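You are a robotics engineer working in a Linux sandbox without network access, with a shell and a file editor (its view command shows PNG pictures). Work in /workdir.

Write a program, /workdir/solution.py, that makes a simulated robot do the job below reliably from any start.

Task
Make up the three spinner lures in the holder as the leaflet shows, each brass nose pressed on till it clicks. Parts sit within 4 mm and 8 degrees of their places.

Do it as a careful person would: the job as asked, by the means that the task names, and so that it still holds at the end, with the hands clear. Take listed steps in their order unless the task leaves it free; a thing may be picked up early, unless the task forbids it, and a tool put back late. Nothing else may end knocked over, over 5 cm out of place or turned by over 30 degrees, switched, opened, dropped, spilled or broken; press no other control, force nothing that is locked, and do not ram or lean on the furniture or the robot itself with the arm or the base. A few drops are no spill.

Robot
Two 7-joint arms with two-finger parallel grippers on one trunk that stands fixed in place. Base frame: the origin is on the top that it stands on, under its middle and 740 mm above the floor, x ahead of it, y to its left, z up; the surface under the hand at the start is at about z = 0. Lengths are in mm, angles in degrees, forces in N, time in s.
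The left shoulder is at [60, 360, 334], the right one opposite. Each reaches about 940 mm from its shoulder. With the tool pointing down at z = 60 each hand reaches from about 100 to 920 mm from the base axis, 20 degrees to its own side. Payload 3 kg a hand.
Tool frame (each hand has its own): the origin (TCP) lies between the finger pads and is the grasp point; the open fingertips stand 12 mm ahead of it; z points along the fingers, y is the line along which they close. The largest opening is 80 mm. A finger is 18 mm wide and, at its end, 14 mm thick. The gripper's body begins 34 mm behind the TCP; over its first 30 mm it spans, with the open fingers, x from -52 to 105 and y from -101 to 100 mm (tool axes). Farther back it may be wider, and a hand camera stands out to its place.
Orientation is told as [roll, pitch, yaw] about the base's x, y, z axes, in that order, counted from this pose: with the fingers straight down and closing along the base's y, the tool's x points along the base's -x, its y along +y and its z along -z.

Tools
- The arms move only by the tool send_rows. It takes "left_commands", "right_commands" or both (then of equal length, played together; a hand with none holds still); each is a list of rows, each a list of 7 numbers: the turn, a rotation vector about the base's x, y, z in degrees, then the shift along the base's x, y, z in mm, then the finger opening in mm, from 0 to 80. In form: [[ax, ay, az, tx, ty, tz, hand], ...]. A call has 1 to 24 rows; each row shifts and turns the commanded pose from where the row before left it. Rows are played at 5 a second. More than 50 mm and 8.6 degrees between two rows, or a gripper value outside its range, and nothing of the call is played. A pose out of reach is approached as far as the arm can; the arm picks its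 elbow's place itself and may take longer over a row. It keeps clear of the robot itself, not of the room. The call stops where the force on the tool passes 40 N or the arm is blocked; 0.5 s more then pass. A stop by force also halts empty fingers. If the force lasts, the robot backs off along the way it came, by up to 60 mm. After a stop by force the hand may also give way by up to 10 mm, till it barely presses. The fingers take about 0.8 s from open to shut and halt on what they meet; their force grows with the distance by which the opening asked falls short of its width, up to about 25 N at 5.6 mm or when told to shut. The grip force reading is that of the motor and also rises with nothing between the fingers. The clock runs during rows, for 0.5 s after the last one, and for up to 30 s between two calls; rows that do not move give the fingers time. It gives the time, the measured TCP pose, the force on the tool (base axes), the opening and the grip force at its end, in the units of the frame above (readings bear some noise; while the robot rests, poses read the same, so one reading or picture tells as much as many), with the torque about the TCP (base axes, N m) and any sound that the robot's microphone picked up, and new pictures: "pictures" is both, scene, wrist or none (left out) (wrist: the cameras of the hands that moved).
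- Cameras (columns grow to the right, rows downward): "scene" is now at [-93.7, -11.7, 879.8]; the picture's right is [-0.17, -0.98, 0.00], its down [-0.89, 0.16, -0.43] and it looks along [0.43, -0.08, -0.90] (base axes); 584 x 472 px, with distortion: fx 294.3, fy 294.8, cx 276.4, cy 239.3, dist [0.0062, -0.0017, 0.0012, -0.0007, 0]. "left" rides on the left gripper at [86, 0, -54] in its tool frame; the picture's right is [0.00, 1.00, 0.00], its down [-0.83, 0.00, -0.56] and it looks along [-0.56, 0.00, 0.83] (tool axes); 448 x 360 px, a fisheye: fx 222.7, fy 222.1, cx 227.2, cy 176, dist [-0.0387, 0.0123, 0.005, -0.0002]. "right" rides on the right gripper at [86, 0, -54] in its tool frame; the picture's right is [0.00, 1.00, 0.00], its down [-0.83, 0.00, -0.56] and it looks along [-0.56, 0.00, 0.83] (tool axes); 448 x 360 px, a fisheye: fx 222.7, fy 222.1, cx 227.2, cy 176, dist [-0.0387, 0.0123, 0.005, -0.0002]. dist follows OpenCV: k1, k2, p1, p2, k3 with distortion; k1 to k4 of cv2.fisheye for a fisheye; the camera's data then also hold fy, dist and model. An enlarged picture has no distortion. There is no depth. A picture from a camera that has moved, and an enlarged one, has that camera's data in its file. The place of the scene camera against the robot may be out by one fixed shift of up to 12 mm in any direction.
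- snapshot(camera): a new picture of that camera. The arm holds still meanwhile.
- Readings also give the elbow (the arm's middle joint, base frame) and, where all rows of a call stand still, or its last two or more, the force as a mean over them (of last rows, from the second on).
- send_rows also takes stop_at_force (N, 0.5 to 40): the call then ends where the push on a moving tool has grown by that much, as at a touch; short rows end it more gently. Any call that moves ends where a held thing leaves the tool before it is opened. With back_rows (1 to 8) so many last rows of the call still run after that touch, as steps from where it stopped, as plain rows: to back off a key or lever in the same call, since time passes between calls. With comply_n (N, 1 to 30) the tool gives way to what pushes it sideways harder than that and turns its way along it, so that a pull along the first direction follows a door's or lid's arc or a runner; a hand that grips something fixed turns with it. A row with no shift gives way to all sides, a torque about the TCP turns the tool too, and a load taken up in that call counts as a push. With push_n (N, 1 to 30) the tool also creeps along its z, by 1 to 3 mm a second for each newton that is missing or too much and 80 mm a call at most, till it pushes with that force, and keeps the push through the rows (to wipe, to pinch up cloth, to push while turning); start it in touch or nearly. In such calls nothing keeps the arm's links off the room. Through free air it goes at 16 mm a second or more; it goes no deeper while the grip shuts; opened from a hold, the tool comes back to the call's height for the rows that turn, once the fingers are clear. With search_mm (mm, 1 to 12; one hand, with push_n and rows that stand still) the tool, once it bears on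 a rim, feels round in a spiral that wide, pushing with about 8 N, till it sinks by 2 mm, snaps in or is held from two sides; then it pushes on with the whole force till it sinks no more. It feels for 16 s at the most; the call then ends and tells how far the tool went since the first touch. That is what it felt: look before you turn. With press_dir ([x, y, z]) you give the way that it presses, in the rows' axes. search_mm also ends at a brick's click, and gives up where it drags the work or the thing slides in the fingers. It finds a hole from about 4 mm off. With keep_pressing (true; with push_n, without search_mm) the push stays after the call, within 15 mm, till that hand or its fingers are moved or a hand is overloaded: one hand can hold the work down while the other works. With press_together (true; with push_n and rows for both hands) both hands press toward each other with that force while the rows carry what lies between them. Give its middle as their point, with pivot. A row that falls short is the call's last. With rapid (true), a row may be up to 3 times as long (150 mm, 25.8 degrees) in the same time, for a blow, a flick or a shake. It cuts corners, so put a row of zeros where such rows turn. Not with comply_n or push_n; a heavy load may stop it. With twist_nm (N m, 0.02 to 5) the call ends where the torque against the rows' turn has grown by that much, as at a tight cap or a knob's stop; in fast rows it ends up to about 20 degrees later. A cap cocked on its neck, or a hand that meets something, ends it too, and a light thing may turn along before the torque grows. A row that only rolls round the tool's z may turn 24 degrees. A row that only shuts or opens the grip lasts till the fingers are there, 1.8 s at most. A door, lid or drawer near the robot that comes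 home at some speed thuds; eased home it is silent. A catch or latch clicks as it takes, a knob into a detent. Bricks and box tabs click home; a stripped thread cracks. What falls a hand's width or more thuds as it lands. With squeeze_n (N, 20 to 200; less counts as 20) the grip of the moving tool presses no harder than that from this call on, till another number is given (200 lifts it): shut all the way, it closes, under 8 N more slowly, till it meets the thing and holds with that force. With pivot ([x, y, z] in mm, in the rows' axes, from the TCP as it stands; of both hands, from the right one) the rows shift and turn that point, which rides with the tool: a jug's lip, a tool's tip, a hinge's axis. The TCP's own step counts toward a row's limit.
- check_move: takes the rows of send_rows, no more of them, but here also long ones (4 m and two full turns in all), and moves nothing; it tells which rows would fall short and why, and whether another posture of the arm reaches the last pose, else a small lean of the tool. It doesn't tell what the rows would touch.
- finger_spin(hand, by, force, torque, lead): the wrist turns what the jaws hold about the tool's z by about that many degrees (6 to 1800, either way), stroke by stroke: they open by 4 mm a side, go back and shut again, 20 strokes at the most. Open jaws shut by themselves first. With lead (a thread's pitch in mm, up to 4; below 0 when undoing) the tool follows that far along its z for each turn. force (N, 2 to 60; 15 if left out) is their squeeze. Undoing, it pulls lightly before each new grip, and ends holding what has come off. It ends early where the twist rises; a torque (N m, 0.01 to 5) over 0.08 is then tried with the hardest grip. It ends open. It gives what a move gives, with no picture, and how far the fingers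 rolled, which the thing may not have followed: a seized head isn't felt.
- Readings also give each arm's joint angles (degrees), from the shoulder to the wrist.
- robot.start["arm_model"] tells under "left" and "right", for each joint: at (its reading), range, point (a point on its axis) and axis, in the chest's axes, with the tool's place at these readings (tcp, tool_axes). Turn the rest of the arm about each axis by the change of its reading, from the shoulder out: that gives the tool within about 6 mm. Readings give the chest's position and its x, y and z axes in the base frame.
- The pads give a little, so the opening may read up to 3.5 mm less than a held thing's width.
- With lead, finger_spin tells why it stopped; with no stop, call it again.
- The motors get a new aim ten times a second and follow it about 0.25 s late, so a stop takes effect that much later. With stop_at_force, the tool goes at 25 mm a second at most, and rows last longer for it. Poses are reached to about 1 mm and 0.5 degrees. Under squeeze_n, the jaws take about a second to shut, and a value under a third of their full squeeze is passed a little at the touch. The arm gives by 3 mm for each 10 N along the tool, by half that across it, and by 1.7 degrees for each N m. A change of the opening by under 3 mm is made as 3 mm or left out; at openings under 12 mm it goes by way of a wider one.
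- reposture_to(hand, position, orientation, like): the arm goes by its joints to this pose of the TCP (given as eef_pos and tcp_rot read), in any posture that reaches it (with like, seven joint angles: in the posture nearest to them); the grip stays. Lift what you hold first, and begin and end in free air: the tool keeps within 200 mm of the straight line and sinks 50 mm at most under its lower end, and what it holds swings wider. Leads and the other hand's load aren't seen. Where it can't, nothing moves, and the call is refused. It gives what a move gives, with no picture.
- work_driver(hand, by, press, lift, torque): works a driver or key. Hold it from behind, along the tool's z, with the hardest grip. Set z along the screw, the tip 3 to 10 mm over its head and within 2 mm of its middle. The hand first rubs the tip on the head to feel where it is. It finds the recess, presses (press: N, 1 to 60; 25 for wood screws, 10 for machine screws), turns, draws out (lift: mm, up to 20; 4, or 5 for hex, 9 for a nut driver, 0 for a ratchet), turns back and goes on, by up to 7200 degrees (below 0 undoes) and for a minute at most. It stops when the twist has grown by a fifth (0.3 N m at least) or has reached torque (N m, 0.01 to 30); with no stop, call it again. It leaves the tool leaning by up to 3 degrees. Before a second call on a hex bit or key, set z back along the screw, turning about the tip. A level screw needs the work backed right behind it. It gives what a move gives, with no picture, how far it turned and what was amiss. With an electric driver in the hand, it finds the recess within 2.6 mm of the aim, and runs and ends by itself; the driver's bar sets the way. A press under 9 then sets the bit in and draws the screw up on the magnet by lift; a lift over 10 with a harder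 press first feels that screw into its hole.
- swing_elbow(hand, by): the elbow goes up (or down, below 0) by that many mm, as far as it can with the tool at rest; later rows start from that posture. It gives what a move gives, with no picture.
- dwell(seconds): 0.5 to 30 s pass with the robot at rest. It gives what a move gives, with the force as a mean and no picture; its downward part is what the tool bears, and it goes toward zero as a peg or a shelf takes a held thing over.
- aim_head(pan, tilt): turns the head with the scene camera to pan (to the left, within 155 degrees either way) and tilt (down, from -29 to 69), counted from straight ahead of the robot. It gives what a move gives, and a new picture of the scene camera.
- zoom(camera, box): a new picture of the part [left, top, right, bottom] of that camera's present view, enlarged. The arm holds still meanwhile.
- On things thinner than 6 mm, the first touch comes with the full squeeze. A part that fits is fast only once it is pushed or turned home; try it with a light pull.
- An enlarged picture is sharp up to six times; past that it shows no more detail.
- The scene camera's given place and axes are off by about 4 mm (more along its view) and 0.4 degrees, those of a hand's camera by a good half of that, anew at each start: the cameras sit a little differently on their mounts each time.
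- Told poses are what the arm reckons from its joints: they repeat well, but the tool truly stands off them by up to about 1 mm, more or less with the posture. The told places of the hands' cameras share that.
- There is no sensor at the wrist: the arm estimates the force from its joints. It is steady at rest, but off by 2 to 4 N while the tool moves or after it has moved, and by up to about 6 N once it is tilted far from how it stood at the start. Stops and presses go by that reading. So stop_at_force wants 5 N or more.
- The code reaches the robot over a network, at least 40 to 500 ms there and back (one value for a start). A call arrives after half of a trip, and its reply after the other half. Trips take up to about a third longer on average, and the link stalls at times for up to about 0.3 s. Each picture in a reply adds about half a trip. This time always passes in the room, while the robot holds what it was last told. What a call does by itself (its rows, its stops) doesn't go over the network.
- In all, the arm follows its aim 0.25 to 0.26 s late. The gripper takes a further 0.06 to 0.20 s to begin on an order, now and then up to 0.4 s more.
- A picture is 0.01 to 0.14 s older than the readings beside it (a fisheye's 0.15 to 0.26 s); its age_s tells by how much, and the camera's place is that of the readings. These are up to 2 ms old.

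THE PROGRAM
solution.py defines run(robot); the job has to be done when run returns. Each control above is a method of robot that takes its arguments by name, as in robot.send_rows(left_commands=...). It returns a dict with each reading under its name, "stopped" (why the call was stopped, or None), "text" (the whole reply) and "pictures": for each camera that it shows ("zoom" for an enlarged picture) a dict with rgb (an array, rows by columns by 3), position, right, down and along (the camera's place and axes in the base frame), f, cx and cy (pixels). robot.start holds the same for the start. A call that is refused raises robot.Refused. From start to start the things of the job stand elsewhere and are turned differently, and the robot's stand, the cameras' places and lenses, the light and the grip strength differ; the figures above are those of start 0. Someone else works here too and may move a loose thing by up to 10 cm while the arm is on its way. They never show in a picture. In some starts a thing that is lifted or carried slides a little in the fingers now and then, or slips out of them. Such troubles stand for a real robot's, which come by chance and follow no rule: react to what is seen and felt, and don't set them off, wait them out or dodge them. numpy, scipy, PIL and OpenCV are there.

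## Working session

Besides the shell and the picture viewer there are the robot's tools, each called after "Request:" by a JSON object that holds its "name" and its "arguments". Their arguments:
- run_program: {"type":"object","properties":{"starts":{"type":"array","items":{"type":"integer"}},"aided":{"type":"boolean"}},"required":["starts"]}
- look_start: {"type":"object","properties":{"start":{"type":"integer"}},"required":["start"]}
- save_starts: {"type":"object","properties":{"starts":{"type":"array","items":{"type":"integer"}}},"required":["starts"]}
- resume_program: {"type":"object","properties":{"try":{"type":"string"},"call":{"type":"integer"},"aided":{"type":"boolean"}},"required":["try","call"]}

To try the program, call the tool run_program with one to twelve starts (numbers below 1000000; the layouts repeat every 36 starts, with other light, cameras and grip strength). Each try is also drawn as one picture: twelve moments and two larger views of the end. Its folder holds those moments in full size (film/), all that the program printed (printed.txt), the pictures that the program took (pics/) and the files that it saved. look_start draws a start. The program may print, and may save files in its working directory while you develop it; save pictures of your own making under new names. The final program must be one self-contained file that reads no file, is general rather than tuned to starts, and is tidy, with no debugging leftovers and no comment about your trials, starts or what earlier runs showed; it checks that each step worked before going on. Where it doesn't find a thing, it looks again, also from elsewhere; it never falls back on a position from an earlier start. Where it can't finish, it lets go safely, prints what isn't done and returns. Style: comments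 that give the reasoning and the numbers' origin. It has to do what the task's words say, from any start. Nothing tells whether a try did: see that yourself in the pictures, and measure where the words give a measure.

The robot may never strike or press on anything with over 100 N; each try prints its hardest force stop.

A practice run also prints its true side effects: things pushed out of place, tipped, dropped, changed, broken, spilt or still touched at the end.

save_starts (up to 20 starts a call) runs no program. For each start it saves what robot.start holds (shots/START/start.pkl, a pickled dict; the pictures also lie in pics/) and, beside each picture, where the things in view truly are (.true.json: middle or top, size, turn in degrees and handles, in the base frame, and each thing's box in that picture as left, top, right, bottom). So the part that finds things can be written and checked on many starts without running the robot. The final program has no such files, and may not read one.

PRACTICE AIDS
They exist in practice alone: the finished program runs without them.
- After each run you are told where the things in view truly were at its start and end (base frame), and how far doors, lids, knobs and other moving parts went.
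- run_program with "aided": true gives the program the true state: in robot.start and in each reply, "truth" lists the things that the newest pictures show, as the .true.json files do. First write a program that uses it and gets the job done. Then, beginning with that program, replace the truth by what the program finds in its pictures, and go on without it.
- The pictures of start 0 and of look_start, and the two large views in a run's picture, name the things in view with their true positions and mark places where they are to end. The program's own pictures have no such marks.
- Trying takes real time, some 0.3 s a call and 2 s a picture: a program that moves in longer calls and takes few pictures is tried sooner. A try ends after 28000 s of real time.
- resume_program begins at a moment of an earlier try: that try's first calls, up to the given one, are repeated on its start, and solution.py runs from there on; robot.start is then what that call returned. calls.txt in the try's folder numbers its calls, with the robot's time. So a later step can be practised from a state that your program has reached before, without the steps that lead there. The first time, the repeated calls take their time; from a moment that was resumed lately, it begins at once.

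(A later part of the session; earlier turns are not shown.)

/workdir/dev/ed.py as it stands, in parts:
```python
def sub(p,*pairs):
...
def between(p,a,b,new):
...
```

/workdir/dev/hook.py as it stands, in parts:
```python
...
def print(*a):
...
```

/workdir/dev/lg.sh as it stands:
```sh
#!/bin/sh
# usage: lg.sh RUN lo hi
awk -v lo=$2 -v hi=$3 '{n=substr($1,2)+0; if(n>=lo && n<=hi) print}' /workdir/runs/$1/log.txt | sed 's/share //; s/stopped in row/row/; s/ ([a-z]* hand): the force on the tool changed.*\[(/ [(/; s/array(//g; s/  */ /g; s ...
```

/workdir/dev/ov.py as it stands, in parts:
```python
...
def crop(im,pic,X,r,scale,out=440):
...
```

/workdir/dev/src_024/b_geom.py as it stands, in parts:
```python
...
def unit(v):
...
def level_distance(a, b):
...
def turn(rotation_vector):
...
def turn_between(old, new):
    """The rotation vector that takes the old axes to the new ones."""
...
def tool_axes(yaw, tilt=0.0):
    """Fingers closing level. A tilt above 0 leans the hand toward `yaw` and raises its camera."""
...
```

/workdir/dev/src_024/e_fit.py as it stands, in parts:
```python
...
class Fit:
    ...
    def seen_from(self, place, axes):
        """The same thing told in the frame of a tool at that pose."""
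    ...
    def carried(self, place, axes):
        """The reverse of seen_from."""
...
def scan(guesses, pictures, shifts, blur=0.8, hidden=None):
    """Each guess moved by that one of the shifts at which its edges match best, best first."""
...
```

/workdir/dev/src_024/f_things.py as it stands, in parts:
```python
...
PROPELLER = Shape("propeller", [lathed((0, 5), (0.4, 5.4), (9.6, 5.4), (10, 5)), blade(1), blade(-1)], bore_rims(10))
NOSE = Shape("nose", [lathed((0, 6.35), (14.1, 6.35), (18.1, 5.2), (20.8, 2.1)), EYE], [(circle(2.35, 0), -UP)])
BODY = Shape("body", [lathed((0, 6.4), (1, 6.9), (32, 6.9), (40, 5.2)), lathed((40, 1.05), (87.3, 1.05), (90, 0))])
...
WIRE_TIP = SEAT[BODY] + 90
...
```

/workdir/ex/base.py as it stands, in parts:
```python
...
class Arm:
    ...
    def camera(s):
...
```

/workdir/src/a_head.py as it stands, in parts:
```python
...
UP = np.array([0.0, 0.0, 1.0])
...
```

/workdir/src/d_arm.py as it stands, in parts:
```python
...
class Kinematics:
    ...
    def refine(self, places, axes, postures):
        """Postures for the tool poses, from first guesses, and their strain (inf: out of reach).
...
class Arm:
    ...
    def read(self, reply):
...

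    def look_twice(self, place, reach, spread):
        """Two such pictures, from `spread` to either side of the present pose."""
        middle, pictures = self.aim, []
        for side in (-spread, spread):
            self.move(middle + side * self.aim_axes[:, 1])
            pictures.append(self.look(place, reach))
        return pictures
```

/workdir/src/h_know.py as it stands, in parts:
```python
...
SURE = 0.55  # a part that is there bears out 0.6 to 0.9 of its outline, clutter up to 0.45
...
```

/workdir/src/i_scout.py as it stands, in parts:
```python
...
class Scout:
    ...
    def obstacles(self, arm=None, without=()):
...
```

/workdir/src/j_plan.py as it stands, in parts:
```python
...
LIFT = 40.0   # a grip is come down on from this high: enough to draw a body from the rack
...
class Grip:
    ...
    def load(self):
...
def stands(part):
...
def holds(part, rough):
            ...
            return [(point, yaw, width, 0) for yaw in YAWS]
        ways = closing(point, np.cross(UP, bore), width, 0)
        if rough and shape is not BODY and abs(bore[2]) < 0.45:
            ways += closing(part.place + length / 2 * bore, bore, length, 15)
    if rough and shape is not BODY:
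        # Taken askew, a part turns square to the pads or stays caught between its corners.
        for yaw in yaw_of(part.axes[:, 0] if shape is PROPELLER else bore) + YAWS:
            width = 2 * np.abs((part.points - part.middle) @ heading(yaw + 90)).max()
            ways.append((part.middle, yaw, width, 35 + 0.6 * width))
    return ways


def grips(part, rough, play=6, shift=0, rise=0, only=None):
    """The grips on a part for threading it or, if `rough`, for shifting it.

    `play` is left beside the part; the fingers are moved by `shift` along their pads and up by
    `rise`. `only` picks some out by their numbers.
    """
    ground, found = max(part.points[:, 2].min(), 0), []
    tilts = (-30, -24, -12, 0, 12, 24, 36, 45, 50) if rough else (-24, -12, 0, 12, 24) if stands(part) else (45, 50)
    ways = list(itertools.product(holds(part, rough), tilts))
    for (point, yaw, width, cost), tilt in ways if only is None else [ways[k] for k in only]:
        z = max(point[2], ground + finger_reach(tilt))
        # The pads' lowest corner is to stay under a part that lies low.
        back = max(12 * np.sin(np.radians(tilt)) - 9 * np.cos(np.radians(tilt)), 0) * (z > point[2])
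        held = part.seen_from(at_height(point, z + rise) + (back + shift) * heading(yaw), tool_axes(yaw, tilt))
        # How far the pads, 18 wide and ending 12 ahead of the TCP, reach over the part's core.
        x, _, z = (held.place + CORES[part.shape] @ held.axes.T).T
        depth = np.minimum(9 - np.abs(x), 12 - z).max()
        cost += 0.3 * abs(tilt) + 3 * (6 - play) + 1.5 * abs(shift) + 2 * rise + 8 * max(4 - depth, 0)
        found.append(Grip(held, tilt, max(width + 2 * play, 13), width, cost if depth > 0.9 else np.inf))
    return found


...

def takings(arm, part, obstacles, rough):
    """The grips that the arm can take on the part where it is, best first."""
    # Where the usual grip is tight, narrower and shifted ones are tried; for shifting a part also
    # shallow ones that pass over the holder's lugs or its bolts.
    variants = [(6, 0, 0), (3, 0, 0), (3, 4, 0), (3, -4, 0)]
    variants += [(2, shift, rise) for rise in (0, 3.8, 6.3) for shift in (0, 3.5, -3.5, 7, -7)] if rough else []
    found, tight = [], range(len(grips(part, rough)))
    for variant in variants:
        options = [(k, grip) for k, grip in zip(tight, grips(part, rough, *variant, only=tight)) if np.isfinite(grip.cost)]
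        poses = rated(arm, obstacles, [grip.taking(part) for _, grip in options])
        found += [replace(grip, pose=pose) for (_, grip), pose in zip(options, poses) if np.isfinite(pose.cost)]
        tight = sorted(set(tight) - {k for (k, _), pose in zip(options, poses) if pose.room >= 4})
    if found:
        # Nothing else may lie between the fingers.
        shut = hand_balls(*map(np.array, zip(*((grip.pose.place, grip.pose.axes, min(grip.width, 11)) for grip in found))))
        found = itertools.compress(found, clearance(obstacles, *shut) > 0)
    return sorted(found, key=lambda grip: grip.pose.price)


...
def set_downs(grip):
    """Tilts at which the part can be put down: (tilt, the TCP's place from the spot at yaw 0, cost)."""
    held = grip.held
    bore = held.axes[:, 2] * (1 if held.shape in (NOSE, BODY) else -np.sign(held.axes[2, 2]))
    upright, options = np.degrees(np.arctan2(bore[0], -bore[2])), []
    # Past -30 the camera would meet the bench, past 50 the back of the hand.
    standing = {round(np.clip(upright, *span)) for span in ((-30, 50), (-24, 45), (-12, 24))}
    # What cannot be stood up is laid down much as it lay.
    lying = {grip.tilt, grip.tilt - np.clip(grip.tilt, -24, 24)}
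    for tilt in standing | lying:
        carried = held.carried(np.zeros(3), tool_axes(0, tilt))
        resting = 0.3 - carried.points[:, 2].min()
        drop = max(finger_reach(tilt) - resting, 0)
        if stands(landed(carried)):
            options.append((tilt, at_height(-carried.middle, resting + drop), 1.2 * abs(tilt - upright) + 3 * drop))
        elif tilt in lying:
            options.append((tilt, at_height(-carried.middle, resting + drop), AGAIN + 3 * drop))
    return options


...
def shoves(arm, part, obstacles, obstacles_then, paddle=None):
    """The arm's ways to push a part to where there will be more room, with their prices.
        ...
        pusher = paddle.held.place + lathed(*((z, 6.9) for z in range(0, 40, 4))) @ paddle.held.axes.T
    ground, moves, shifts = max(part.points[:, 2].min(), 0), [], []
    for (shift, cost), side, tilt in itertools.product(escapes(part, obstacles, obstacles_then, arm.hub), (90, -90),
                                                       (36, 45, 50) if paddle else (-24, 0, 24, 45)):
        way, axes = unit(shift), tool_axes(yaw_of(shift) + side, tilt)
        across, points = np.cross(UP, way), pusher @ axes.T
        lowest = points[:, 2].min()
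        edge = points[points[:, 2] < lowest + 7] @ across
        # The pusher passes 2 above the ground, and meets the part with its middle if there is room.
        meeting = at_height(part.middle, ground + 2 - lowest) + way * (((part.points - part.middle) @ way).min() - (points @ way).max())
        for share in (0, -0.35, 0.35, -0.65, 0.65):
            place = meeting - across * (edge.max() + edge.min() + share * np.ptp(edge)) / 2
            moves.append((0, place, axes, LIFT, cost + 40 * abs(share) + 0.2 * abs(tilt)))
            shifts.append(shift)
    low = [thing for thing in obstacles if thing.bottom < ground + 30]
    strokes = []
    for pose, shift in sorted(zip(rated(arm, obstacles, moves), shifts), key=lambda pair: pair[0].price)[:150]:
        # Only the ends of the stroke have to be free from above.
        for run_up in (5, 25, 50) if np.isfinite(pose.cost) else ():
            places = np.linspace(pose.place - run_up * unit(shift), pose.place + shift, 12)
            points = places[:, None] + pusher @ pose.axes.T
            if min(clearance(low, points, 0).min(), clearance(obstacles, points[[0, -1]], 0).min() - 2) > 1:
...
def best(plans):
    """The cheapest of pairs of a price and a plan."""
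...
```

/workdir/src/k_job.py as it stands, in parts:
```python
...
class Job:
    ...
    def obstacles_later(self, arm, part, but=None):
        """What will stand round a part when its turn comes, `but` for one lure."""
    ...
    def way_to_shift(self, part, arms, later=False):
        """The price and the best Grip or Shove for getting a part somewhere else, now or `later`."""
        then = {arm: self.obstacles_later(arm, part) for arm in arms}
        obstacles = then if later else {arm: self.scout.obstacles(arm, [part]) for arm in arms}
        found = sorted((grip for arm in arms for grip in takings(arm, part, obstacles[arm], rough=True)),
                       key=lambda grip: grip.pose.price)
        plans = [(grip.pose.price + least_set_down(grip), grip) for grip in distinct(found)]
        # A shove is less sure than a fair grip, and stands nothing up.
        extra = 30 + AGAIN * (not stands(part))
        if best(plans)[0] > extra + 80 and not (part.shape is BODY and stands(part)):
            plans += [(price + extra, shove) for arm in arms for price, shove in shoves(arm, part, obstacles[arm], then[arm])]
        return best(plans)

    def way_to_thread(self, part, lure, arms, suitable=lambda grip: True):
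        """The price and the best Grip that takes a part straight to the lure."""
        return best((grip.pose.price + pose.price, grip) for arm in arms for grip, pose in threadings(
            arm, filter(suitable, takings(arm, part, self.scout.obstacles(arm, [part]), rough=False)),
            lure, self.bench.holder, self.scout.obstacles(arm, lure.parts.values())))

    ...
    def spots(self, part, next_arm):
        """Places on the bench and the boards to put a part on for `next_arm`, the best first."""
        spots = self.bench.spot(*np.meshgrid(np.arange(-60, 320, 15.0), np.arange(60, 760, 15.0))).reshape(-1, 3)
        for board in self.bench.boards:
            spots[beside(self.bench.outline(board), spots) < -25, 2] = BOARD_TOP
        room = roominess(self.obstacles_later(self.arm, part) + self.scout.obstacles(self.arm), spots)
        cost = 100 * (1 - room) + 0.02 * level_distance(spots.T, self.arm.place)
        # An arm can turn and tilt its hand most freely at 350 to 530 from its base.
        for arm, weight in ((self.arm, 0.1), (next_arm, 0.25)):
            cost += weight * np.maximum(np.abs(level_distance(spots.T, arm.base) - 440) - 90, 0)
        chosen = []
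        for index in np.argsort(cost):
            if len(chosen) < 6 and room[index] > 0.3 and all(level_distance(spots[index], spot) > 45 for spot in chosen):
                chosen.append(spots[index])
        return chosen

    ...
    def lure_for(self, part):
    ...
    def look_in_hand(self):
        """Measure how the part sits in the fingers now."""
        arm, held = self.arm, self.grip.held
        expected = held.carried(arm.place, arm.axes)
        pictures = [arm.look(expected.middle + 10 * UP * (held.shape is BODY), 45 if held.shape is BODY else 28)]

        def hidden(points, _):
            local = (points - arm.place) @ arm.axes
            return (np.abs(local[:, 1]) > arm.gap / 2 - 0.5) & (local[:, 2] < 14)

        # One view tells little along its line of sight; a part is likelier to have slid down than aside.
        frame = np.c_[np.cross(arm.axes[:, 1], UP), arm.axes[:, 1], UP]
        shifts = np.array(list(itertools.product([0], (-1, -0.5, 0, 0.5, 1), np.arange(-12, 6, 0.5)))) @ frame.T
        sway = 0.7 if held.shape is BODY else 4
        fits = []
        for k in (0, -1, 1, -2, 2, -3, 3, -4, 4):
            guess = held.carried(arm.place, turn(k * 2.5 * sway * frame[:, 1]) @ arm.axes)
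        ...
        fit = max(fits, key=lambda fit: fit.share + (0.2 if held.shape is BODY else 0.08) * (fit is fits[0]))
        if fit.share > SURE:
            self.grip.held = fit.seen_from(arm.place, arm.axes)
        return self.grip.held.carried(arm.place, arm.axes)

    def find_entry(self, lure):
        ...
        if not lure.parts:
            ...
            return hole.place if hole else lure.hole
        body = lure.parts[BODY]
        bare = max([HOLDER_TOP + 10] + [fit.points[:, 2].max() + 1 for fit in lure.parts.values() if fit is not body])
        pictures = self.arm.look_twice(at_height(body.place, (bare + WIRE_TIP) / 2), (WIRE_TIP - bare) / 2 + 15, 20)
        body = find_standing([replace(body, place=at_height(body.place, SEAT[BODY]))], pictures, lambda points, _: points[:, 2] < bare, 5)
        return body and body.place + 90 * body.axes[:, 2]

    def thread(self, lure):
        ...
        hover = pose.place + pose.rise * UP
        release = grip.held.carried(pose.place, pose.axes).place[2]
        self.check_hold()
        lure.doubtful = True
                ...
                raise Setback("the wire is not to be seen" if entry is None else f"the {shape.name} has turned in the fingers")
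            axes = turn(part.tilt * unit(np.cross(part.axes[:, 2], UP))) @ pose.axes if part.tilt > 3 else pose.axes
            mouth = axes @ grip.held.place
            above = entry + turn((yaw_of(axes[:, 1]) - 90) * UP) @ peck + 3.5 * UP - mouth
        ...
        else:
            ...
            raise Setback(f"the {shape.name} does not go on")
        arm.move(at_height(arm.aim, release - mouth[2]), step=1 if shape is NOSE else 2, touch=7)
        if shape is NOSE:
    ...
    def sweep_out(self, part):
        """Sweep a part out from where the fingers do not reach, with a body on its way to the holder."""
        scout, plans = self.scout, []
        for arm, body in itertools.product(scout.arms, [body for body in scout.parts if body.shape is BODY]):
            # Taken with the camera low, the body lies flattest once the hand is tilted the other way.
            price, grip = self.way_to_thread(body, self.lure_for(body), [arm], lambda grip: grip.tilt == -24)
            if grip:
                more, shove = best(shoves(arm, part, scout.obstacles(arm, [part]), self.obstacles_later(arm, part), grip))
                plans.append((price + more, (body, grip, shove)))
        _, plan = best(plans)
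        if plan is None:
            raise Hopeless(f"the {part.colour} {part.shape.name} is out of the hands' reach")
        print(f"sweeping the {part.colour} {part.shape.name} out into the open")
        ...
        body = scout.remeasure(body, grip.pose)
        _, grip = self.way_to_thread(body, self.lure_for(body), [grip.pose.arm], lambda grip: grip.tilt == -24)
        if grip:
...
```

View /workdir/runs/025_start235/film.png

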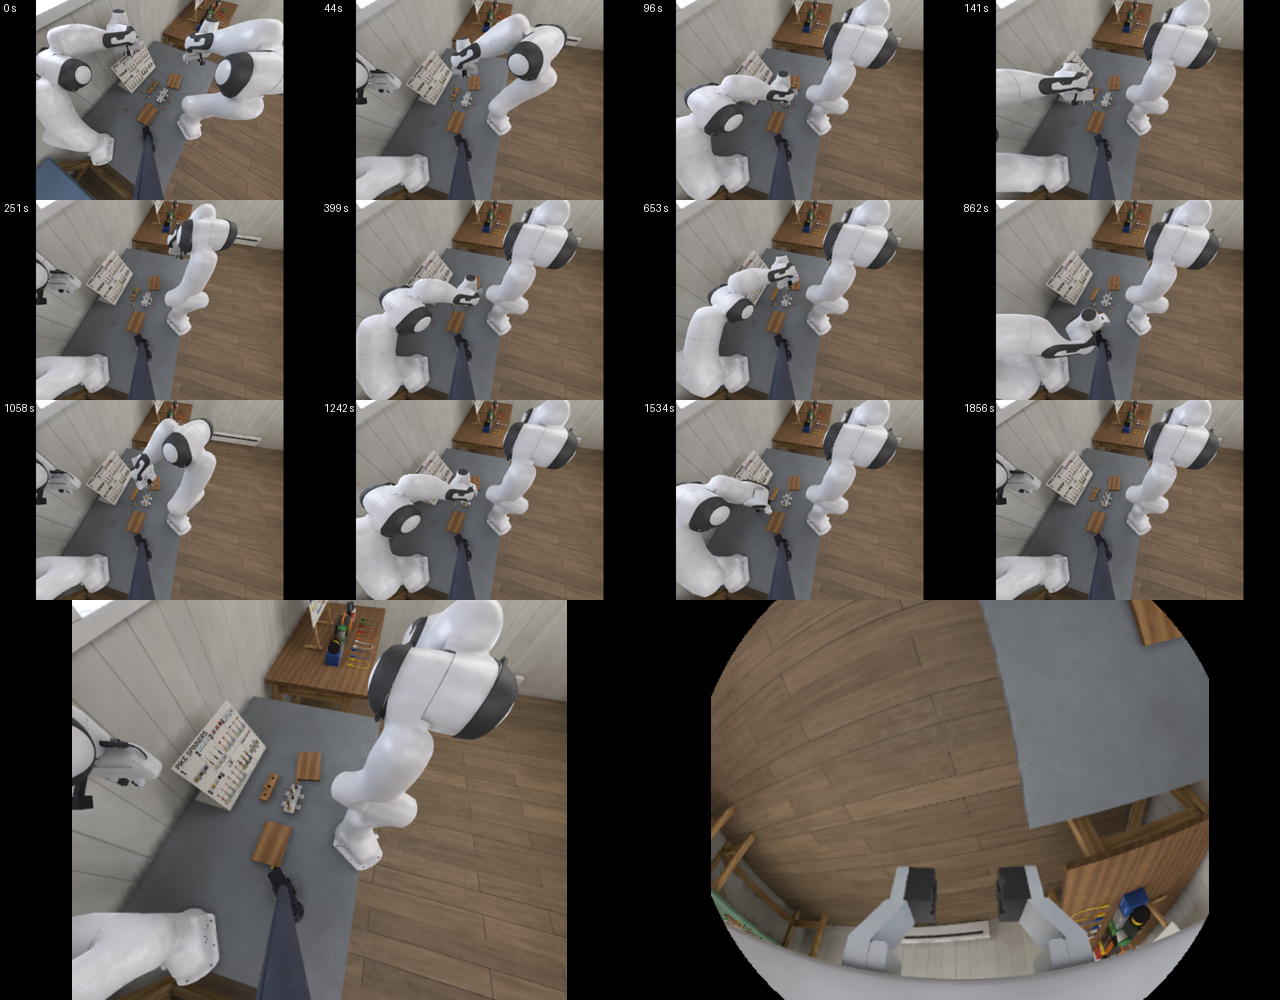

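```bash
cd /workdir; for r in 235 233 216 234; do echo == $r; grep -E 'propeller' runs/025_start$r/log.txt | grep -E 'in hand|upright' | cut -c1-150; done; grep -h -B8 -A14 'wire is not' runs/025_start233/log.txt | cut -c1-200; for r in 235 216; do grep -B5 -A5 'PRINT the part has slipped' runs/025_start$r/log.txt | cut -c1-200; done
```

```text
== 235
[549 1105s]   in hand gold propeller share 0.84 at [ 304.05 -176.61  107.9 ] tilt 0.1 yaw 135 | ('gold propeller', array([ 0.04,  0.39, -0.1 ]), 0) mo
[560 1125s]    upright gold propeller share 0.71 at [ 303.66 -175.27   60.33] tilt 0.6 yaw 149 | ('gold propeller', array([-0.29,  0.74,  0.33]), 0)
[612 1233s]   in hand silver propeller share 0.73 at [ 346.38 -218.66  108.99] tilt 0.6 yaw -45 | ('silver propeller', array([0.42, 0.31, 0.99]), 0) m
[623 1253s]    upright silver propeller share 0.65 at [ 345.79 -219.23   60.56] tilt 0.7 yaw -45 | ('silver propeller', array([-0.17, -0.27,  0.56]), 
[647 1295s]   in hand gold propeller share 0.79 at [ 388.75 -261.68  108.68] tilt 0.2 yaw -45 | ('gold propeller', array([-0.23,  0.33,  0.68]), 0) mo
[658 1316s]    upright gold propeller share 0.70 at [ 388.35 -261.39   60.34] tilt 0.6 yaw -45 | ('gold propeller', array([0.37, 0.56, 0.34]), 0)
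== 233
[546 1051s]   in hand gold propeller share 0.66 at [ 303.53 -177.42  107.93] tilt 1.0 yaw 135 | ('gold propeller', array([-0.54, -0.37, -0.07]), 0) mo
[555 1066s]    upright gold propeller share 0.58 at [ 304.43 -176.49   59.81] tilt 0.4 yaw 135 | ('gold propeller', array([ 0.4 , -0.49, -0.19]), 0)
[580 1109s]   in hand silver propeller share 0.77 at [ 347.13 -219.06  107.87] tilt 1.1 yaw 136 | ('silver propeller', array([ 0.07,  0.01, -0.13]), 0
[591 1128s]    upright silver propeller share 0.59 at [ 346.99 -219.83   59.35] tilt 0.3 yaw 135 | ('silver propeller', array([-0.02,  0.2 , -0.65]), 
[616 1174s]   in hand gold propeller share 0.83 at [ 388.7  -261.75  107.69] tilt 0.6 yaw 136 | ('gold propeller', array([-0.33, -0.71, -0.31]), 0) mo
[625 1191s]    upright gold propeller share 0.71 at [ 388.85 -261.95   60.45] tilt 0.6 yaw 136 | ('gold propeller', array([-0.19,  0.08,  0.45]), 0)
== 216
[485 796s]   in hand gold propeller share 0.75 at [ 303.78 -176.29  107.22] tilt 1.2 yaw 135 | ('gold propeller', array([ 0.71, -0.21, -0.78]), 0) mov
[496 814s]    upright gold propeller share 0.64 at [ 303.95 -177.36   60.12] tilt 0.2 yaw 135 | ('gold propeller', array([-0.06, -0.35,  0.12]), 0)
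[520 850s]   in hand silver propeller share 0.72 at [ 346.37 -218.85  107.48] tilt 0.8 yaw -45 | ('silver propeller', array([-0.57,  0.1 ,  0.47]), 0)
[529 865s]    upright silver propeller share 0.65 at [ 347.47 -219.71   60.56] tilt 0.7 yaw -44 | ('silver propeller', array([ 0.5 , -0.77,  0.56]), 0
[551 903s]   in hand gold propeller share 0.83 at [ 388.38 -262.23  108.3 ] tilt 0.0 yaw 135 | ('gold propeller', array([ 0.38, -0.23,  0.3 ]), 0) mov
[562 921s]    upright gold propeller share 0.74 at [ 388.82 -261.62   60.27] tilt 0.6 yaw -67 | ('gold propeller', array([-0.21,  0.34,  0.27]), 0)
== 234
[462 832s]   in hand gold propeller share 0.76 at [389.53 262.18 108.1 ] tilt 0.7 yaw 45 | ('gold propeller', array([-0.42,  0.23,  0.1 ]), 0) moved [
[473 851s]    upright gold propeller share 0.71 at [388.12 262.35  60.88] tilt 0.3 yaw 45 | ('gold propeller', array([0.14, 0.35, 0.88]), 0)
[498 893s]   in hand silver propeller share 0.71 at [346.88 219.54 107.58] tilt 0.6 yaw 46 | ('silver propeller', array([ 0.84, -0.5 ,  0.58]), 0) mov
[509 913s]    upright silver propeller share 0.61 at [347.07 219.76  60.83] tilt 0.5 yaw 46 | ('silver propeller', array([ 0.04, -0.28,  0.83]), 0)
[533 954s]   in hand gold propeller share 0.77 at [304.87 176.35 108.21] tilt 0.2 yaw 45 | ('gold propeller', array([-0.15,  0.35,  0.21]), 0) moved [
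[544 974s]    upright gold propeller share 0.65 at [302.5  177.2   59.36] tilt 1.1 yaw 45 | ('gold propeller', array([-0.59,  0.17, -0.64]), 0)
[765 1437s]  choose True (24.7, 'right cost 15 room 15.0 yaw 45 tilt 24 at [ 565.11 -373.61   28.12] q [  3.  27.  -0. 122. -21.  51. -26.]') 0s
[775 1454s]  inspect right nw [135. 664.] brass nose share 0.80 at [ 565.08 -373.63   12.  ] tilt 0.0 yaw 142 | ('brass nose', array([ 0.08,  0.37, -0.57]), 0) 2s
[775 1454s]  choose True (24.7, 'right cost 15 room 15.0 yaw 45 tilt 24 at [ 565.08 -373.63   28.12] q [  3.  27.  -0. 122. -21.  51. -26.]') 0s
[775 1454s]  pick nose 24.7 right cost 15 room 15.0 yaw 45 tilt 24 at [ 565.08 -373.63   28.12] q [  3.  27.  -0. 122. -21.  51. -26.]
[783 1470s]   gap 12.6 held [-7.3  -0.   14.92]
[789 1477s]    up share None
[789 1477s]   entry None right [ 31.  -4.   9. 157.   2.  51.   1.] tilt 24
[791 1478s]   in hand brass nose share 0.74 at [ 303.05 -178.49  108.03] tilt 0.1 yaw 135 | ('brass nose', array([0.08, 0.53, 0.46]), 0) moved [ 0.14  0.1  -0.19] gap 12.6 fitted
[791 1478s] PRINT the wire is not to be seen
[796 1490s]   let go at [190.  -64.6  16.5] F [ 4.  -0.7 -0.2] gap 12.6 tilt 24 part [190.43 -64.4    0.13] tilt 0
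[798 1494s]  choose True (24.7, 'left cost 10 room 15.0 yaw -255 tilt -12 at [190.49 -64.37  15.11] q [  73.   20.    0.  139.   -1.   33. -181.]') 1s
[809 1515s]  inspect left nw [ 89. 180.] brass nose share 0.82 at [190.69 -64.95   0.  ] tilt 0.0 yaw 107 | ('brass nose', array([-0.31, -0.95, -0.57]), 0) 2s
[809 1515s]  choose True (24.7, 'left cost 10 room 15.0 yaw -255 tilt -12 at [190.69 -64.95  15.11] q [  73.   20.    0.  139.   -1.   33. -181.]') 0s
[809 1515s]  pick nose 24.7 left cost 10 room 15.0 yaw -255 tilt -12 at [190.69 -64.95  15.11] q [  73.   20.    0.  139.   -1.   33. -181.]
[817 1532s]   gap 12.6 held [ 2.47  0.   15.32]
[823 1539s]    up share 0.76
[823 1539s]   entry [ 0.7   0.21 72.  ] left [  66.   30.    0.  107.    5.   54. -163.] tilt -12
[825 1541s]   in hand brass nose share 0.76 at [ 303.6  -178.53  108.46] tilt 0.1 yaw 136 | ('brass nose', array([-0.39, -0.52, -0.11]), 0) moved [ 0.01  0.23 -0.07] gap 12.6 fitted
[830 1552s]     loaded aim [ 304.83 -178.14   96.44] at [ 305.  -178.5   98.7] F [-1.3 -1.3  7. ] gap 12.6
[831 1553s]     loaded aim [ 304.83 -178.14   95.44] at [ 305.7 -178.9   98.4] F [-1.4 -0.5  8.9] gap 12.6
[832 1554s]     loaded aim [ 304.83 -178.14   94.44] at [ 305.7 -179.1   98.4] F [-1.4 -0.7 10.6] gap 12.6
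[833 1556s]     loaded aim [ 304.83 -178.14   93.44] at [ 306.  -179.1   98.3] F [-1.4 -0.6 12.3] gap 12.6
[834 1557s]     loaded aim [ 304.83 -178.14   92.44] at [ 306.2 -179.6   98.3] F [-1.8 -0.7 14. ] gap 12.6
[189 384s]  shift? nose [ 317.5  -255.38    6.34]  192 Grip 1s
[189 384s]  pick nose 16.7 left cost 92 room 3.0 yaw -6 tilt 0 at [ 311.63 -254.81   19.8 ] q [ 68.  42.   0. 100.  -0.  39.  62.]
[195 399s]   gap 11.8 held [ 4.36  0.04 13.37]
[197 403s]    stopped: stopped (left hand): the held thing left the tool; the commanded pose is now the measured  [('left', [342.3, -133.9, 80.5], [0.5, 1.1, -0.2])]
[197 403s]    travel: the part has slipped from the fingers [ 60.  27.   0. 123.   0.  30.  35.] [ 54.  17.  -1. 146.   1.  17.   6.]
[197 403s] PRINT the part has slipped from the fingers
[198 405s] SWEEP 1
[205 414s]  inspect left nw [180. 330.] brass nose share 0.78 at [ 352.45 -103.72    6.35] tilt 90.0 yaw 64 | ('brass nose', array([-0.46,  0.45,  0.35]), 90) 6s
[205 414s]  shift? nose [ 456.   -229.58    6.34] later 111 Grip 3s
[205 414s]  shift? nose [ 456.   -229.58    6.34]  176 Grip 3s
[205 414s]  shift? nose [ 361.82 -108.23    6.35] later 141 Grip 4s
--
[823 1639s]  choose False (np.float64(40.89204791928174), 'left cost 66 room 15.0 yaw 39 tilt -12 at [ 582.95 -169.27   15.11] q [ 48.  56.  -0.  75. -15.  50.  96.]') 1s
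[823 1639s]  pick nose 40.89204791928174 left cost 66 room 15.0 yaw 39 tilt -12 at [ 582.95 -169.27   15.11] q [ 48.  56.  -0.  75. -15.  50.  96.]
[831 1658s]   gap 19.8 held [-3.09  8.99  9.73]
[833 1663s]    stopped: stopped (left hand): the held thing left the tool; the commanded pose is now the measured  [('left', [463.9, -131.6, 54.4], [0.3, 0.7, 0.4])]
[833 1663s]    travel: the part has slipped from the fingers [ 50.  39.   0. 106.   4.  36.   6.] [  54.   15.   -0.  150.   36.   21. -131.]
[833 1663s] PRINT the part has slipped from the fingers
[834 1666s]  shift? nose [ 456.   -229.58    6.34]  111 Grip 4s
[834 1666s]  choose False (24.7, 'right cost 11 room 15.0 yaw -155 tilt -12 at [ 455.01 -230.04   15.11] q [  18.   17.    0.  144.   -3.   31. -184.]') 4s
[844 1687s]  inspect right nw [160. 485.] brass nose share 0.79 at [ 464.87 -225.43    6.35] tilt 90.0 yaw 116 | ('brass nose', array([-0.22, -0.27, -0.65]), 90) 3s
[844 1687s]  shift? nose [ 455.5  -229.95    6.35]  111 Grip 2s
[844 1687s]  choose False (24.7, 'right cost 11 room 15.0 yaw -154 tilt -12 at [ 454.51 -230.43   15.11] q [  18.   17.    0.  144.   -3.   31. -185.]') 2s
[689 1128s]  pick nose 24.7 right cost 17 room 15.0 yaw -240 tilt -30 at [ 573.73 -382.85   28.39] q [  -9.   29.   -0.  119.   28.   55. -150.]
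[697 1144s]   gap 12.2 held [-5.1  -0.01 14.02]
[697 1144s]    travel: no clear way for the right arm [ -10.   29.    1.  119.   28.   55. -149.] [ 77.  18.   0. 144. -46.  57. -19.]
[701 1155s]    stopped: stopped (right hand): the held thing left the tool; the commanded pose is now the measured [('right', [234.7, -46.0, 70.4], [-0.4, 1.0, -0.7])]
[701 1155s]    travel: the part has slipped from the fingers [  69.    8.    2.  160. -110.   40.  -17.] [  72.    8.   -0.  160. -112.   40.  -15.]
[701 1155s] PRINT the part has slipped from the fingers
[702 1157s]  shift? nose [ 566.4  -157.19    6.35]  116 Grip 3s
[702 1157s]  choose False (24.7, 'left cost 16 room 9.3 yaw 32 tilt -12 at [ 567.33 -156.6    15.11] q [ 48.  51.  -0.  83. -17.  45.  92.]') 3s
[714 1177s]  inspect left nw [289. 512.] brass nose share 0.71 at [ 557.97 -162.78    6.35] tilt 90.0 yaw 122 | ('brass nose', array([ 0.3 , -0.58, -0.65]), 90) 2s
[714 1177s]  shift? nose [ 566.75 -157.2     6.35]  116 Grip 1s
[714 1177s]  choose False (24.7, 'left cost 16 room 9.1 yaw 32 tilt -12 at [ 567.67 -156.61   15.11] q [ 48.  51.  -0.  83. -17.  45.  92.]') 1s
```

```bash
cd /workdir; ls runs/025_start233; cat > /tmp/y.py <<'E'
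import pickle,glob,numpy as np
for d in sorted(glob.glob('/workdir/runs/02[1-9]_*')):
    try: S=pickle.load(open(d+'/save.pkl','rb'))
    except Exception: continue
    out=[]
    for s in S:
        if s['kind'] in('hand','upright','inspect') and s['fit'] and s['fit'][0] in('nose','propeller') and abs(s['fit'][2][2,2])>.95:
            n,p,A,sh=s['fit']; c=p+A[:,2]*(13.4 if n=='nose' else 5); T=[t for t in s['truth'] if n in t['name'] and np.linalg.norm(np.array(t['centre'])-c)<5]
            if T:
                k=[k for k in T[0] if 'turn' in k or 'yaw' in k][0]; y=np.degrees(np.arctan2(A[1,0],A[0,0])); side=1 if p[1]<0 else -1
                out.append('%s%s:%+.0f%s'%(s['kind'][0],n[0].upper(),(y-T[0][k]+90)%180-90,'' if s['kind']=='inspect' else '(%+.0f)'%((T[0][k]+45*side+90)%180-90)))
    print(d[-12:],' '.join(o for o in out if o[1]=='N' or o[0]=='u'))
E
python /tmp/y.py; dev/lg.sh 025_start216 535 562 200;  dev/lg.sh 025_start235 535 560 200
```

```text
calls.txt
film
film.png
log.txt
pics
printed.txt
save.pkl
solution.py
021_start146 uP:-0(+0) uP:-0(+0) uP:-0(+1)
021_start149 uP:+0(+0) uP:+0(+0) uP:-0(+1) iN:-1
022_start180 uP:+0(+0) uP:+0(+1) uP:-0(+0) iN:+2 hN:+1(-1) uN:+2(+0) iN:-6 hN:-6(+6) uN:-6(+7) iN:-6 hN:-7(+7) uN:-8(+8)
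022_start181 uP:+0(+0) uP:-0(+1) uP:-0(+0) iN:+6 hN:+7(-7) uN:+6(-8) iN:-5 hN:-5(+5) uN:-5(+5)
022_start183 uP:-0(+0) uP:+0(+0) uP:+0(+0)
022_start187 uP:-0(+0) uP:-0(+0) iN:-5 hN:-4(+5) uN:-4(+5)
022_start188 uP:-0(+0) uP:-0(+0) uP:-0(+0) iN:+6 hN:+4(-5) uN:+1(-5) iN:-1 hN:-4(+4) uN:-4(+5)
022_start194 uP:-0(+1) uP:-0(+0) uP:-0(+0)
022_start197 iN:-1 iN:-0 uP:+0(+0) uP:-1(+1) iN:+2 hN:-4(+5) uN:-2(+6) iN:-2 hN:-3(+3) uN:-2(+3)
022_start199 uP:+0(+0) uP:+0(+0) uP:+0(+0) iN:+9 hN:+7(-8) uN:+5(-8) iN:+5 hN:+4(-4) uN:-2(+5)
025_start216 uP:+0(+0) uP:-0(+1) uP:-0(-22) iN:-5 hN:-5(+5) uN:-4(+4) iN:-4 hN:-3(+3) uN:-4(+3) iN:+2 iN:-4 hN:-3(+4) uN:-3(+4)
025_start233 iN:+5 iN:+4 uP:+0(+0) uP:-1(+1) uP:+1(+0) iN:+5 hN:+5(-5) iN:-0 hN:-0(+1) uN:-1(+1) iN:+3 hN:+18(-17) uN:+18(-17) iN:-5 hN:-2(+2) uN:+4(-4)
025_start234 uP:-1(+1) uP:-0(+1) uP:-1(+1) iN:-2 hN:-3(+3) uN:-4(+4) iN:-6 hN:-6(+6) uN:-4(+6) iN:-4 hN:-4(+4) uN:-4(+5)
025_start235 uP:+0(+14) uP:-0(+0) uP:+0(+0) iN:+3 hN:+3(-3) uN:+2(-2) iN:-1 hN:-1(+1) uN:+3(-4)
[536 877s] inspect left nw [251 194.] gold propeller 0.83 at [315.58 40.49 0 ] tilt 0 yaw 32 | ('gold propeller', [0.58, -0.51, 0 ]), 0) 3s
[536 877s] choose True (22.8, 'left cost 16 room 15 yaw 32 tilt 12 at [315.58 40.49 15.11] q [53 15 -1 150 37 20 49.]') 0s
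[536 877s] pick propeller 22.8 left cost 16 room 15 yaw 32 tilt 12 at [315.58 40.49 15.11] q [53 15 -1 150 37 20 49.]
[542 891s] gap 10.6 held [-3.38 0.02 14.82]
[549 902s] up 0.9
[549 902s] entry [0.09 -0.4 72 ] left [62 38 2 99 -10 32 -153.] tilt 12
[551 903s] in hand gold propeller 0.83 at [388.38 -262.23 108.3 ] tilt 0 yaw 135 | ('gold propeller', [0.38, -0.23, 0.3 ]), 0) moved [0 0 0.] gap 10.1 NOFIT
[556 915s] let go at [388.9 -261.9 77 ] F [0.6 -0.2 0.8] gap 10.1 tilt 12 part [388.78 -261.73 61.8 ] tilt 0
[562 921s] upright gold propeller 0.74 at [388.82 -261.62 60.27] tilt 0.6 yaw -67 | ('gold propeller', [-0.21, 0.34, 0.27]), 0)
[562 921s] PRINT blue lure: gold propeller in place
[562 921s] choose True (24.8, 'left cost 12 room 15 yaw 15 tilt 12 at [359.28 -1.4 15.11] q [50 21 -1 138 24 28 43.]') 1s
[540 1093s] gap 10.8 held [-0.57 0 13.2 ]
[547 1103s] up 0.77
[547 1103s] entry [-0.44 1 72 ] left [68 26 -0 117 0 37 -158.] tilt 0
[549 1105s] in hand gold propeller 0.84 at [304.05 -176.61 107.9 ] tilt 0.1 yaw 135 | ('gold propeller', [0.04, 0.39, -0.1 ]), 0) moved [0 0 0.] gap 10.5 NOFIT
[554 1118s] let go at [303.6 -175.1 73.6] F [0.4 -0.1 0.5] gap 10.5 tilt 0 part [303.23 -174.73 60.4 ] tilt 0
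[560 1125s] upright gold propeller 0.71 at [303.66 -175.27 60.33] tilt 0.6 yaw 149 | ('gold propeller', [-0.29, 0.74, 0.33]), 0)
[560 1125s] PRINT yellow lure: gold propeller in place
[560 1125s] shift? propeller [622.21 -284.1 5 ] 33 Grip 3s
[560 1125s] choose False (22.8, 'right cost 33 room 15 yaw -192 tilt 36 at [622.21 -284.1 16.5 ] q [6 31 -2 121 -127 11 -39.]') 3s
```

```bash
cd /workdir; cat dev/sv.py; rm -f v/m.png; python dev/sv.py runs/025_start216 545 552 hand; cp v/m.png v/a.png; python dev/sv.py runs/025_start235 545 552 hand; cp v/m.png v/b.png; python dev/sv.py runs/025_start233 788 792 entry; cp v/m.png v/c.png; python - <<'E'
from PIL import Image
ims=[Image.open('/workdir/v/%s.png'%n).convert('RGB') for n in 'abc']
ims=[i.crop(i.getbbox()) for i in ims]
o=Image.new('RGB',(sum(i.size[0] for i in ims),max(i.size[1] for i in ims))); x=0
for i in ims: o.paste(i,(x,0)); x+=i.size[0]
o.save('/workdir/v/m.png'); print(o.size)
E
```

```text
exec(open('/workdir/dev/lib.py').read())
SH={s.name:s for s in (BODY,BIG_BEAD,SMALL_BEAD,PROPELLER,NOSE)}
def load(d): return pickle.load(open(d+'/save.pkl','rb'))
def fit_of(e): return e['fit'] and Fit(SH[e['fit'][0]],e['fit'][1],e['fit'][2],e['fit'][3])
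if __name__=='__main__':
    S=load(sys.argv[1]); lo,hi=int(sys.argv[2]),int(sys.argv[3]); kinds=sys.argv[4].split(',') if len(sys.argv)>4 else None
    ims=[]
    for e in S:
        if lo<=e['n']<=hi and (not kinds or e['kind'] in kinds):
            for p in e['pics']:
                p=dec(p); f=fit_of(e); im=overlay(p,[f] if f else []); cv2.putText(im,'%d %s'%(e['n'],e['kind']),(4,18),0,.6,(0,255,255),2); ims.append(im)
    mont(ims[:20],'/workdir/v/m.png',5 if len(ims)>8 else 4,.7 if len(ims)>8 else .85)
(1524, 381)
```

View /workdir/v/m.png

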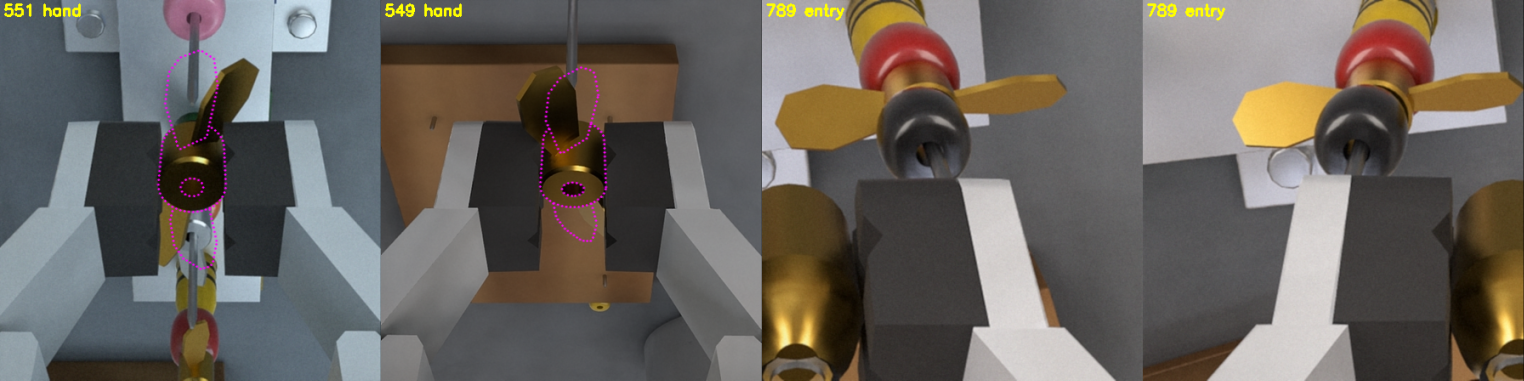

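```bash
cd /workdir; cat > /tmp/e5.py <<'E'
exec(open('/workdir/dev/ed.py').read())
sub('d_arm.py',('''    def look_twice(self, place, reach, spread):
        """Two such pictures, from `spread` to either side of the present pose."""
        middle, pictures = self.aim, []
''','''    def look_twice(self, place, reach, spread, aside=0):
        """Two such pictures, from `spread` to either side of the present pose, or of one `aside` from the camera."""
        middle, pictures = self.aim + aside * np.cross(self.aim_axes[:, 1], UP), []
'''))
sub('k_job.py',("(WIRE_TIP - bare) / 2 + 15, 20)\n","(WIRE_TIP - bare) / 2 + 15, 20, aside)\n"),
("        body = lure.parts[BODY]\n","        # The more the camera is raised, the more the fingers stand between it and the tip.\n        body, aside = lure.parts[BODY], 25 * max(self.arm.axes[2, 0], 0)\n"))
between('k_job.py',"        sway = 0.7 if held.shape is BODY else 4\n","        if fit.share > SURE:\n            self.grip.held",'''        sway, pivot = (0.7, arm.place) if held.shape is BODY else (4, expected.middle)
        turns = [2.5 * sway * k * frame[:, 1] for k in (0, -1, 1, -2, 2, -3, 3, -4, 4)]
        turns += [spin * UP for spin in (-8, 8, -16, 16, -24, 24) if held.shape in (PROPELLER, NOSE)]
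        fits = []
        for vector in turns:
            guess = scan([expected.seen_from(pivot, np.eye(3)).carried(pivot, turn(vector))], pictures, shifts, 0.5, hidden)[0]
            fits.append(refine(guess, pictures, (0.4, 1.5, 3), (0.7, sway, 3), frame, hidden=hidden))
        # Nor does it tell much of a swing between the pads, so a turn counts only if it fits clearly better.
        fit = max(fits, key=lambda fit: fit.share + (0.2 if held.shape is BODY else 0.08) * (fit is fits[0]))
''')
sub('k_job.py',("        release = grip.held.carried(pose.place, pose.axes).place[2]\n","        release = grip.held.carried(pose.place, pose.axes)\n"),
("            axes = turn(part.tilt * unit(np.cross(part.axes[:, 2], UP))) @ pose.axes if part.tilt > 3 else pose.axes\n",
 "            askew = np.linalg.norm(turn_between(part.axes, release.axes)) > 3\n            axes = release.axes @ grip.held.axes.T if askew else pose.axes\n"),
("release - mouth[2]","release.place[2] - mouth[2]"),
('''    def way_to_thread(self, part, lure, arms, suitable=lambda grip: True):''','''    def way_to_thread(self, part, lure, arms, tilts=None):'''),
("arm, filter(suitable, takings(arm, part, self.scout.obstacles(arm, [part]), rough=False)),","arm, takings(arm, part, self.scout.obstacles(arm, [part]), False, tilts),"),
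("if best(plans)[0] > extra + 80 and","if best(plans)[0] > extra + 40 and"),
("        cost = 100 * (1 - room) + 0.02 * level_distance(spots.T, self.arm.place)\n","        # The poorer the grip, the shorter the way had better be.\n        cost = 100 * (1 - room) + (0.02 + 0.004 * max(self.grip.cost - 30, 0)) * level_distance(spots.T, self.arm.place)\n"))
between('k_job.py',"        scout, plans = self.scout, []\n        for arm, body in","        _, plan = best(plans)\n        if plan is None:\n            raise Hopeless",'''        scout, plans = self.scout, []
        bodies = [body for body in scout.parts if body.shape is BODY and stands(body)]
        # Taken with the camera low, a body lies flat once the hand is tilted the other way.
        for arm, tilt in itertools.product(scout.arms, (-45, -39, -33, -24)) if bodies else ():
            (price, grip), body = min(((self.way_to_thread(body, self.lure_for(body), [arm], [tilt]), body) for body in bodies),
                                      key=lambda option: option[0][0])
            if grip:
                more, shove = best(shoves(arm, part, scout.obstacles(arm, [part]), self.obstacles_later(arm, part), grip))
                plans.append((0.5 * price + more, (body, grip, shove)))
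''')
sub('k_job.py',("[grip.pose.arm], lambda grip: grip.tilt == -24)","[grip.pose.arm], [grip.tilt])"))
sub('j_plan.py',("def grips(part, rough, play=6, shift=0, rise=0, only=None):","def grips(part, rough, tilts=None, play=6, shift=0, rise=0, only=None):"),
("    tilts = (-30, -24, -12, 0, 12, 24, 36, 45, 50) if rough else (-24, -12, 0, 12, 24) if stands(part) else (45, 50)\n",
 "    if tilts is None:\n        tilts = (-30, -24, -12, 0, 12, 24, 36, 45, 50) if rough else (-24, -12, 0, 12, 24) if stands(part) else (45, 50)\n"),
("def takings(arm, part, obstacles, rough):","def takings(arm, part, obstacles, rough, tilts=None):"),
("range(len(grips(part, rough)))","range(len(grips(part, rough, tilts)))"),("grips(part, rough, *variant, only=tight)","grips(part, rough, tilts, *variant, only=tight)"),
("width, 35 + 0.6 * width))","width, 50 + 0.6 * width))"),
("        for share in (0, -0.35, 0.35, -0.65, 0.65):\n","        for share in (0, -0.35, 0.35, -0.6, 0.6, -0.8, 0.8):\n"),
("            moves.append((0, place, axes, LIFT, cost + 40 * abs(share) + 0.2 * abs(tilt)))\n","            moves.append((0, place, axes, LIFT, cost + 60 * share ** 2 + slope))\n"),
("        # The pusher passes 2 above","        # A part soon slides off an edge that slopes.\n        slope = 3 * (90 + paddle.tilt - tilt) if paddle else 0.5 * abs(tilt)\n        # The pusher passes 2 above"),
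("((-30, 50), (-24, 45), (-12, 24))}","((-50 if held.shape is BODY else -30, 50), (-24, 45), (-12, 24))}"))
E
python /tmp/e5.py; ./mk.sh dev/hook.py; cat > /tmp/t.py <<'E'
exec(open('/workdir/dev/lib.py').read())
print(np.cross(tool_axes(0,24)[:,1],UP), tool_axes(0,24)[:,0])
E
python /tmp/t.py; grep -n "" runs/025_start235/calls.txt | sed -n '1,3p;182,186p'
```

```text
[1. 0. 0.] [-0.91  0.    0.41]
1:1 1.7 s send_rows
2:2 3.7 s send_rows
3:3 5.6 s reposture_to
182:182 355.6 s send_rows
183:183 355.9 s zoom
184:184 377.2 s reposture_to
185:185 380.7 s reposture_to
186:186 382.1 s send_rows
```

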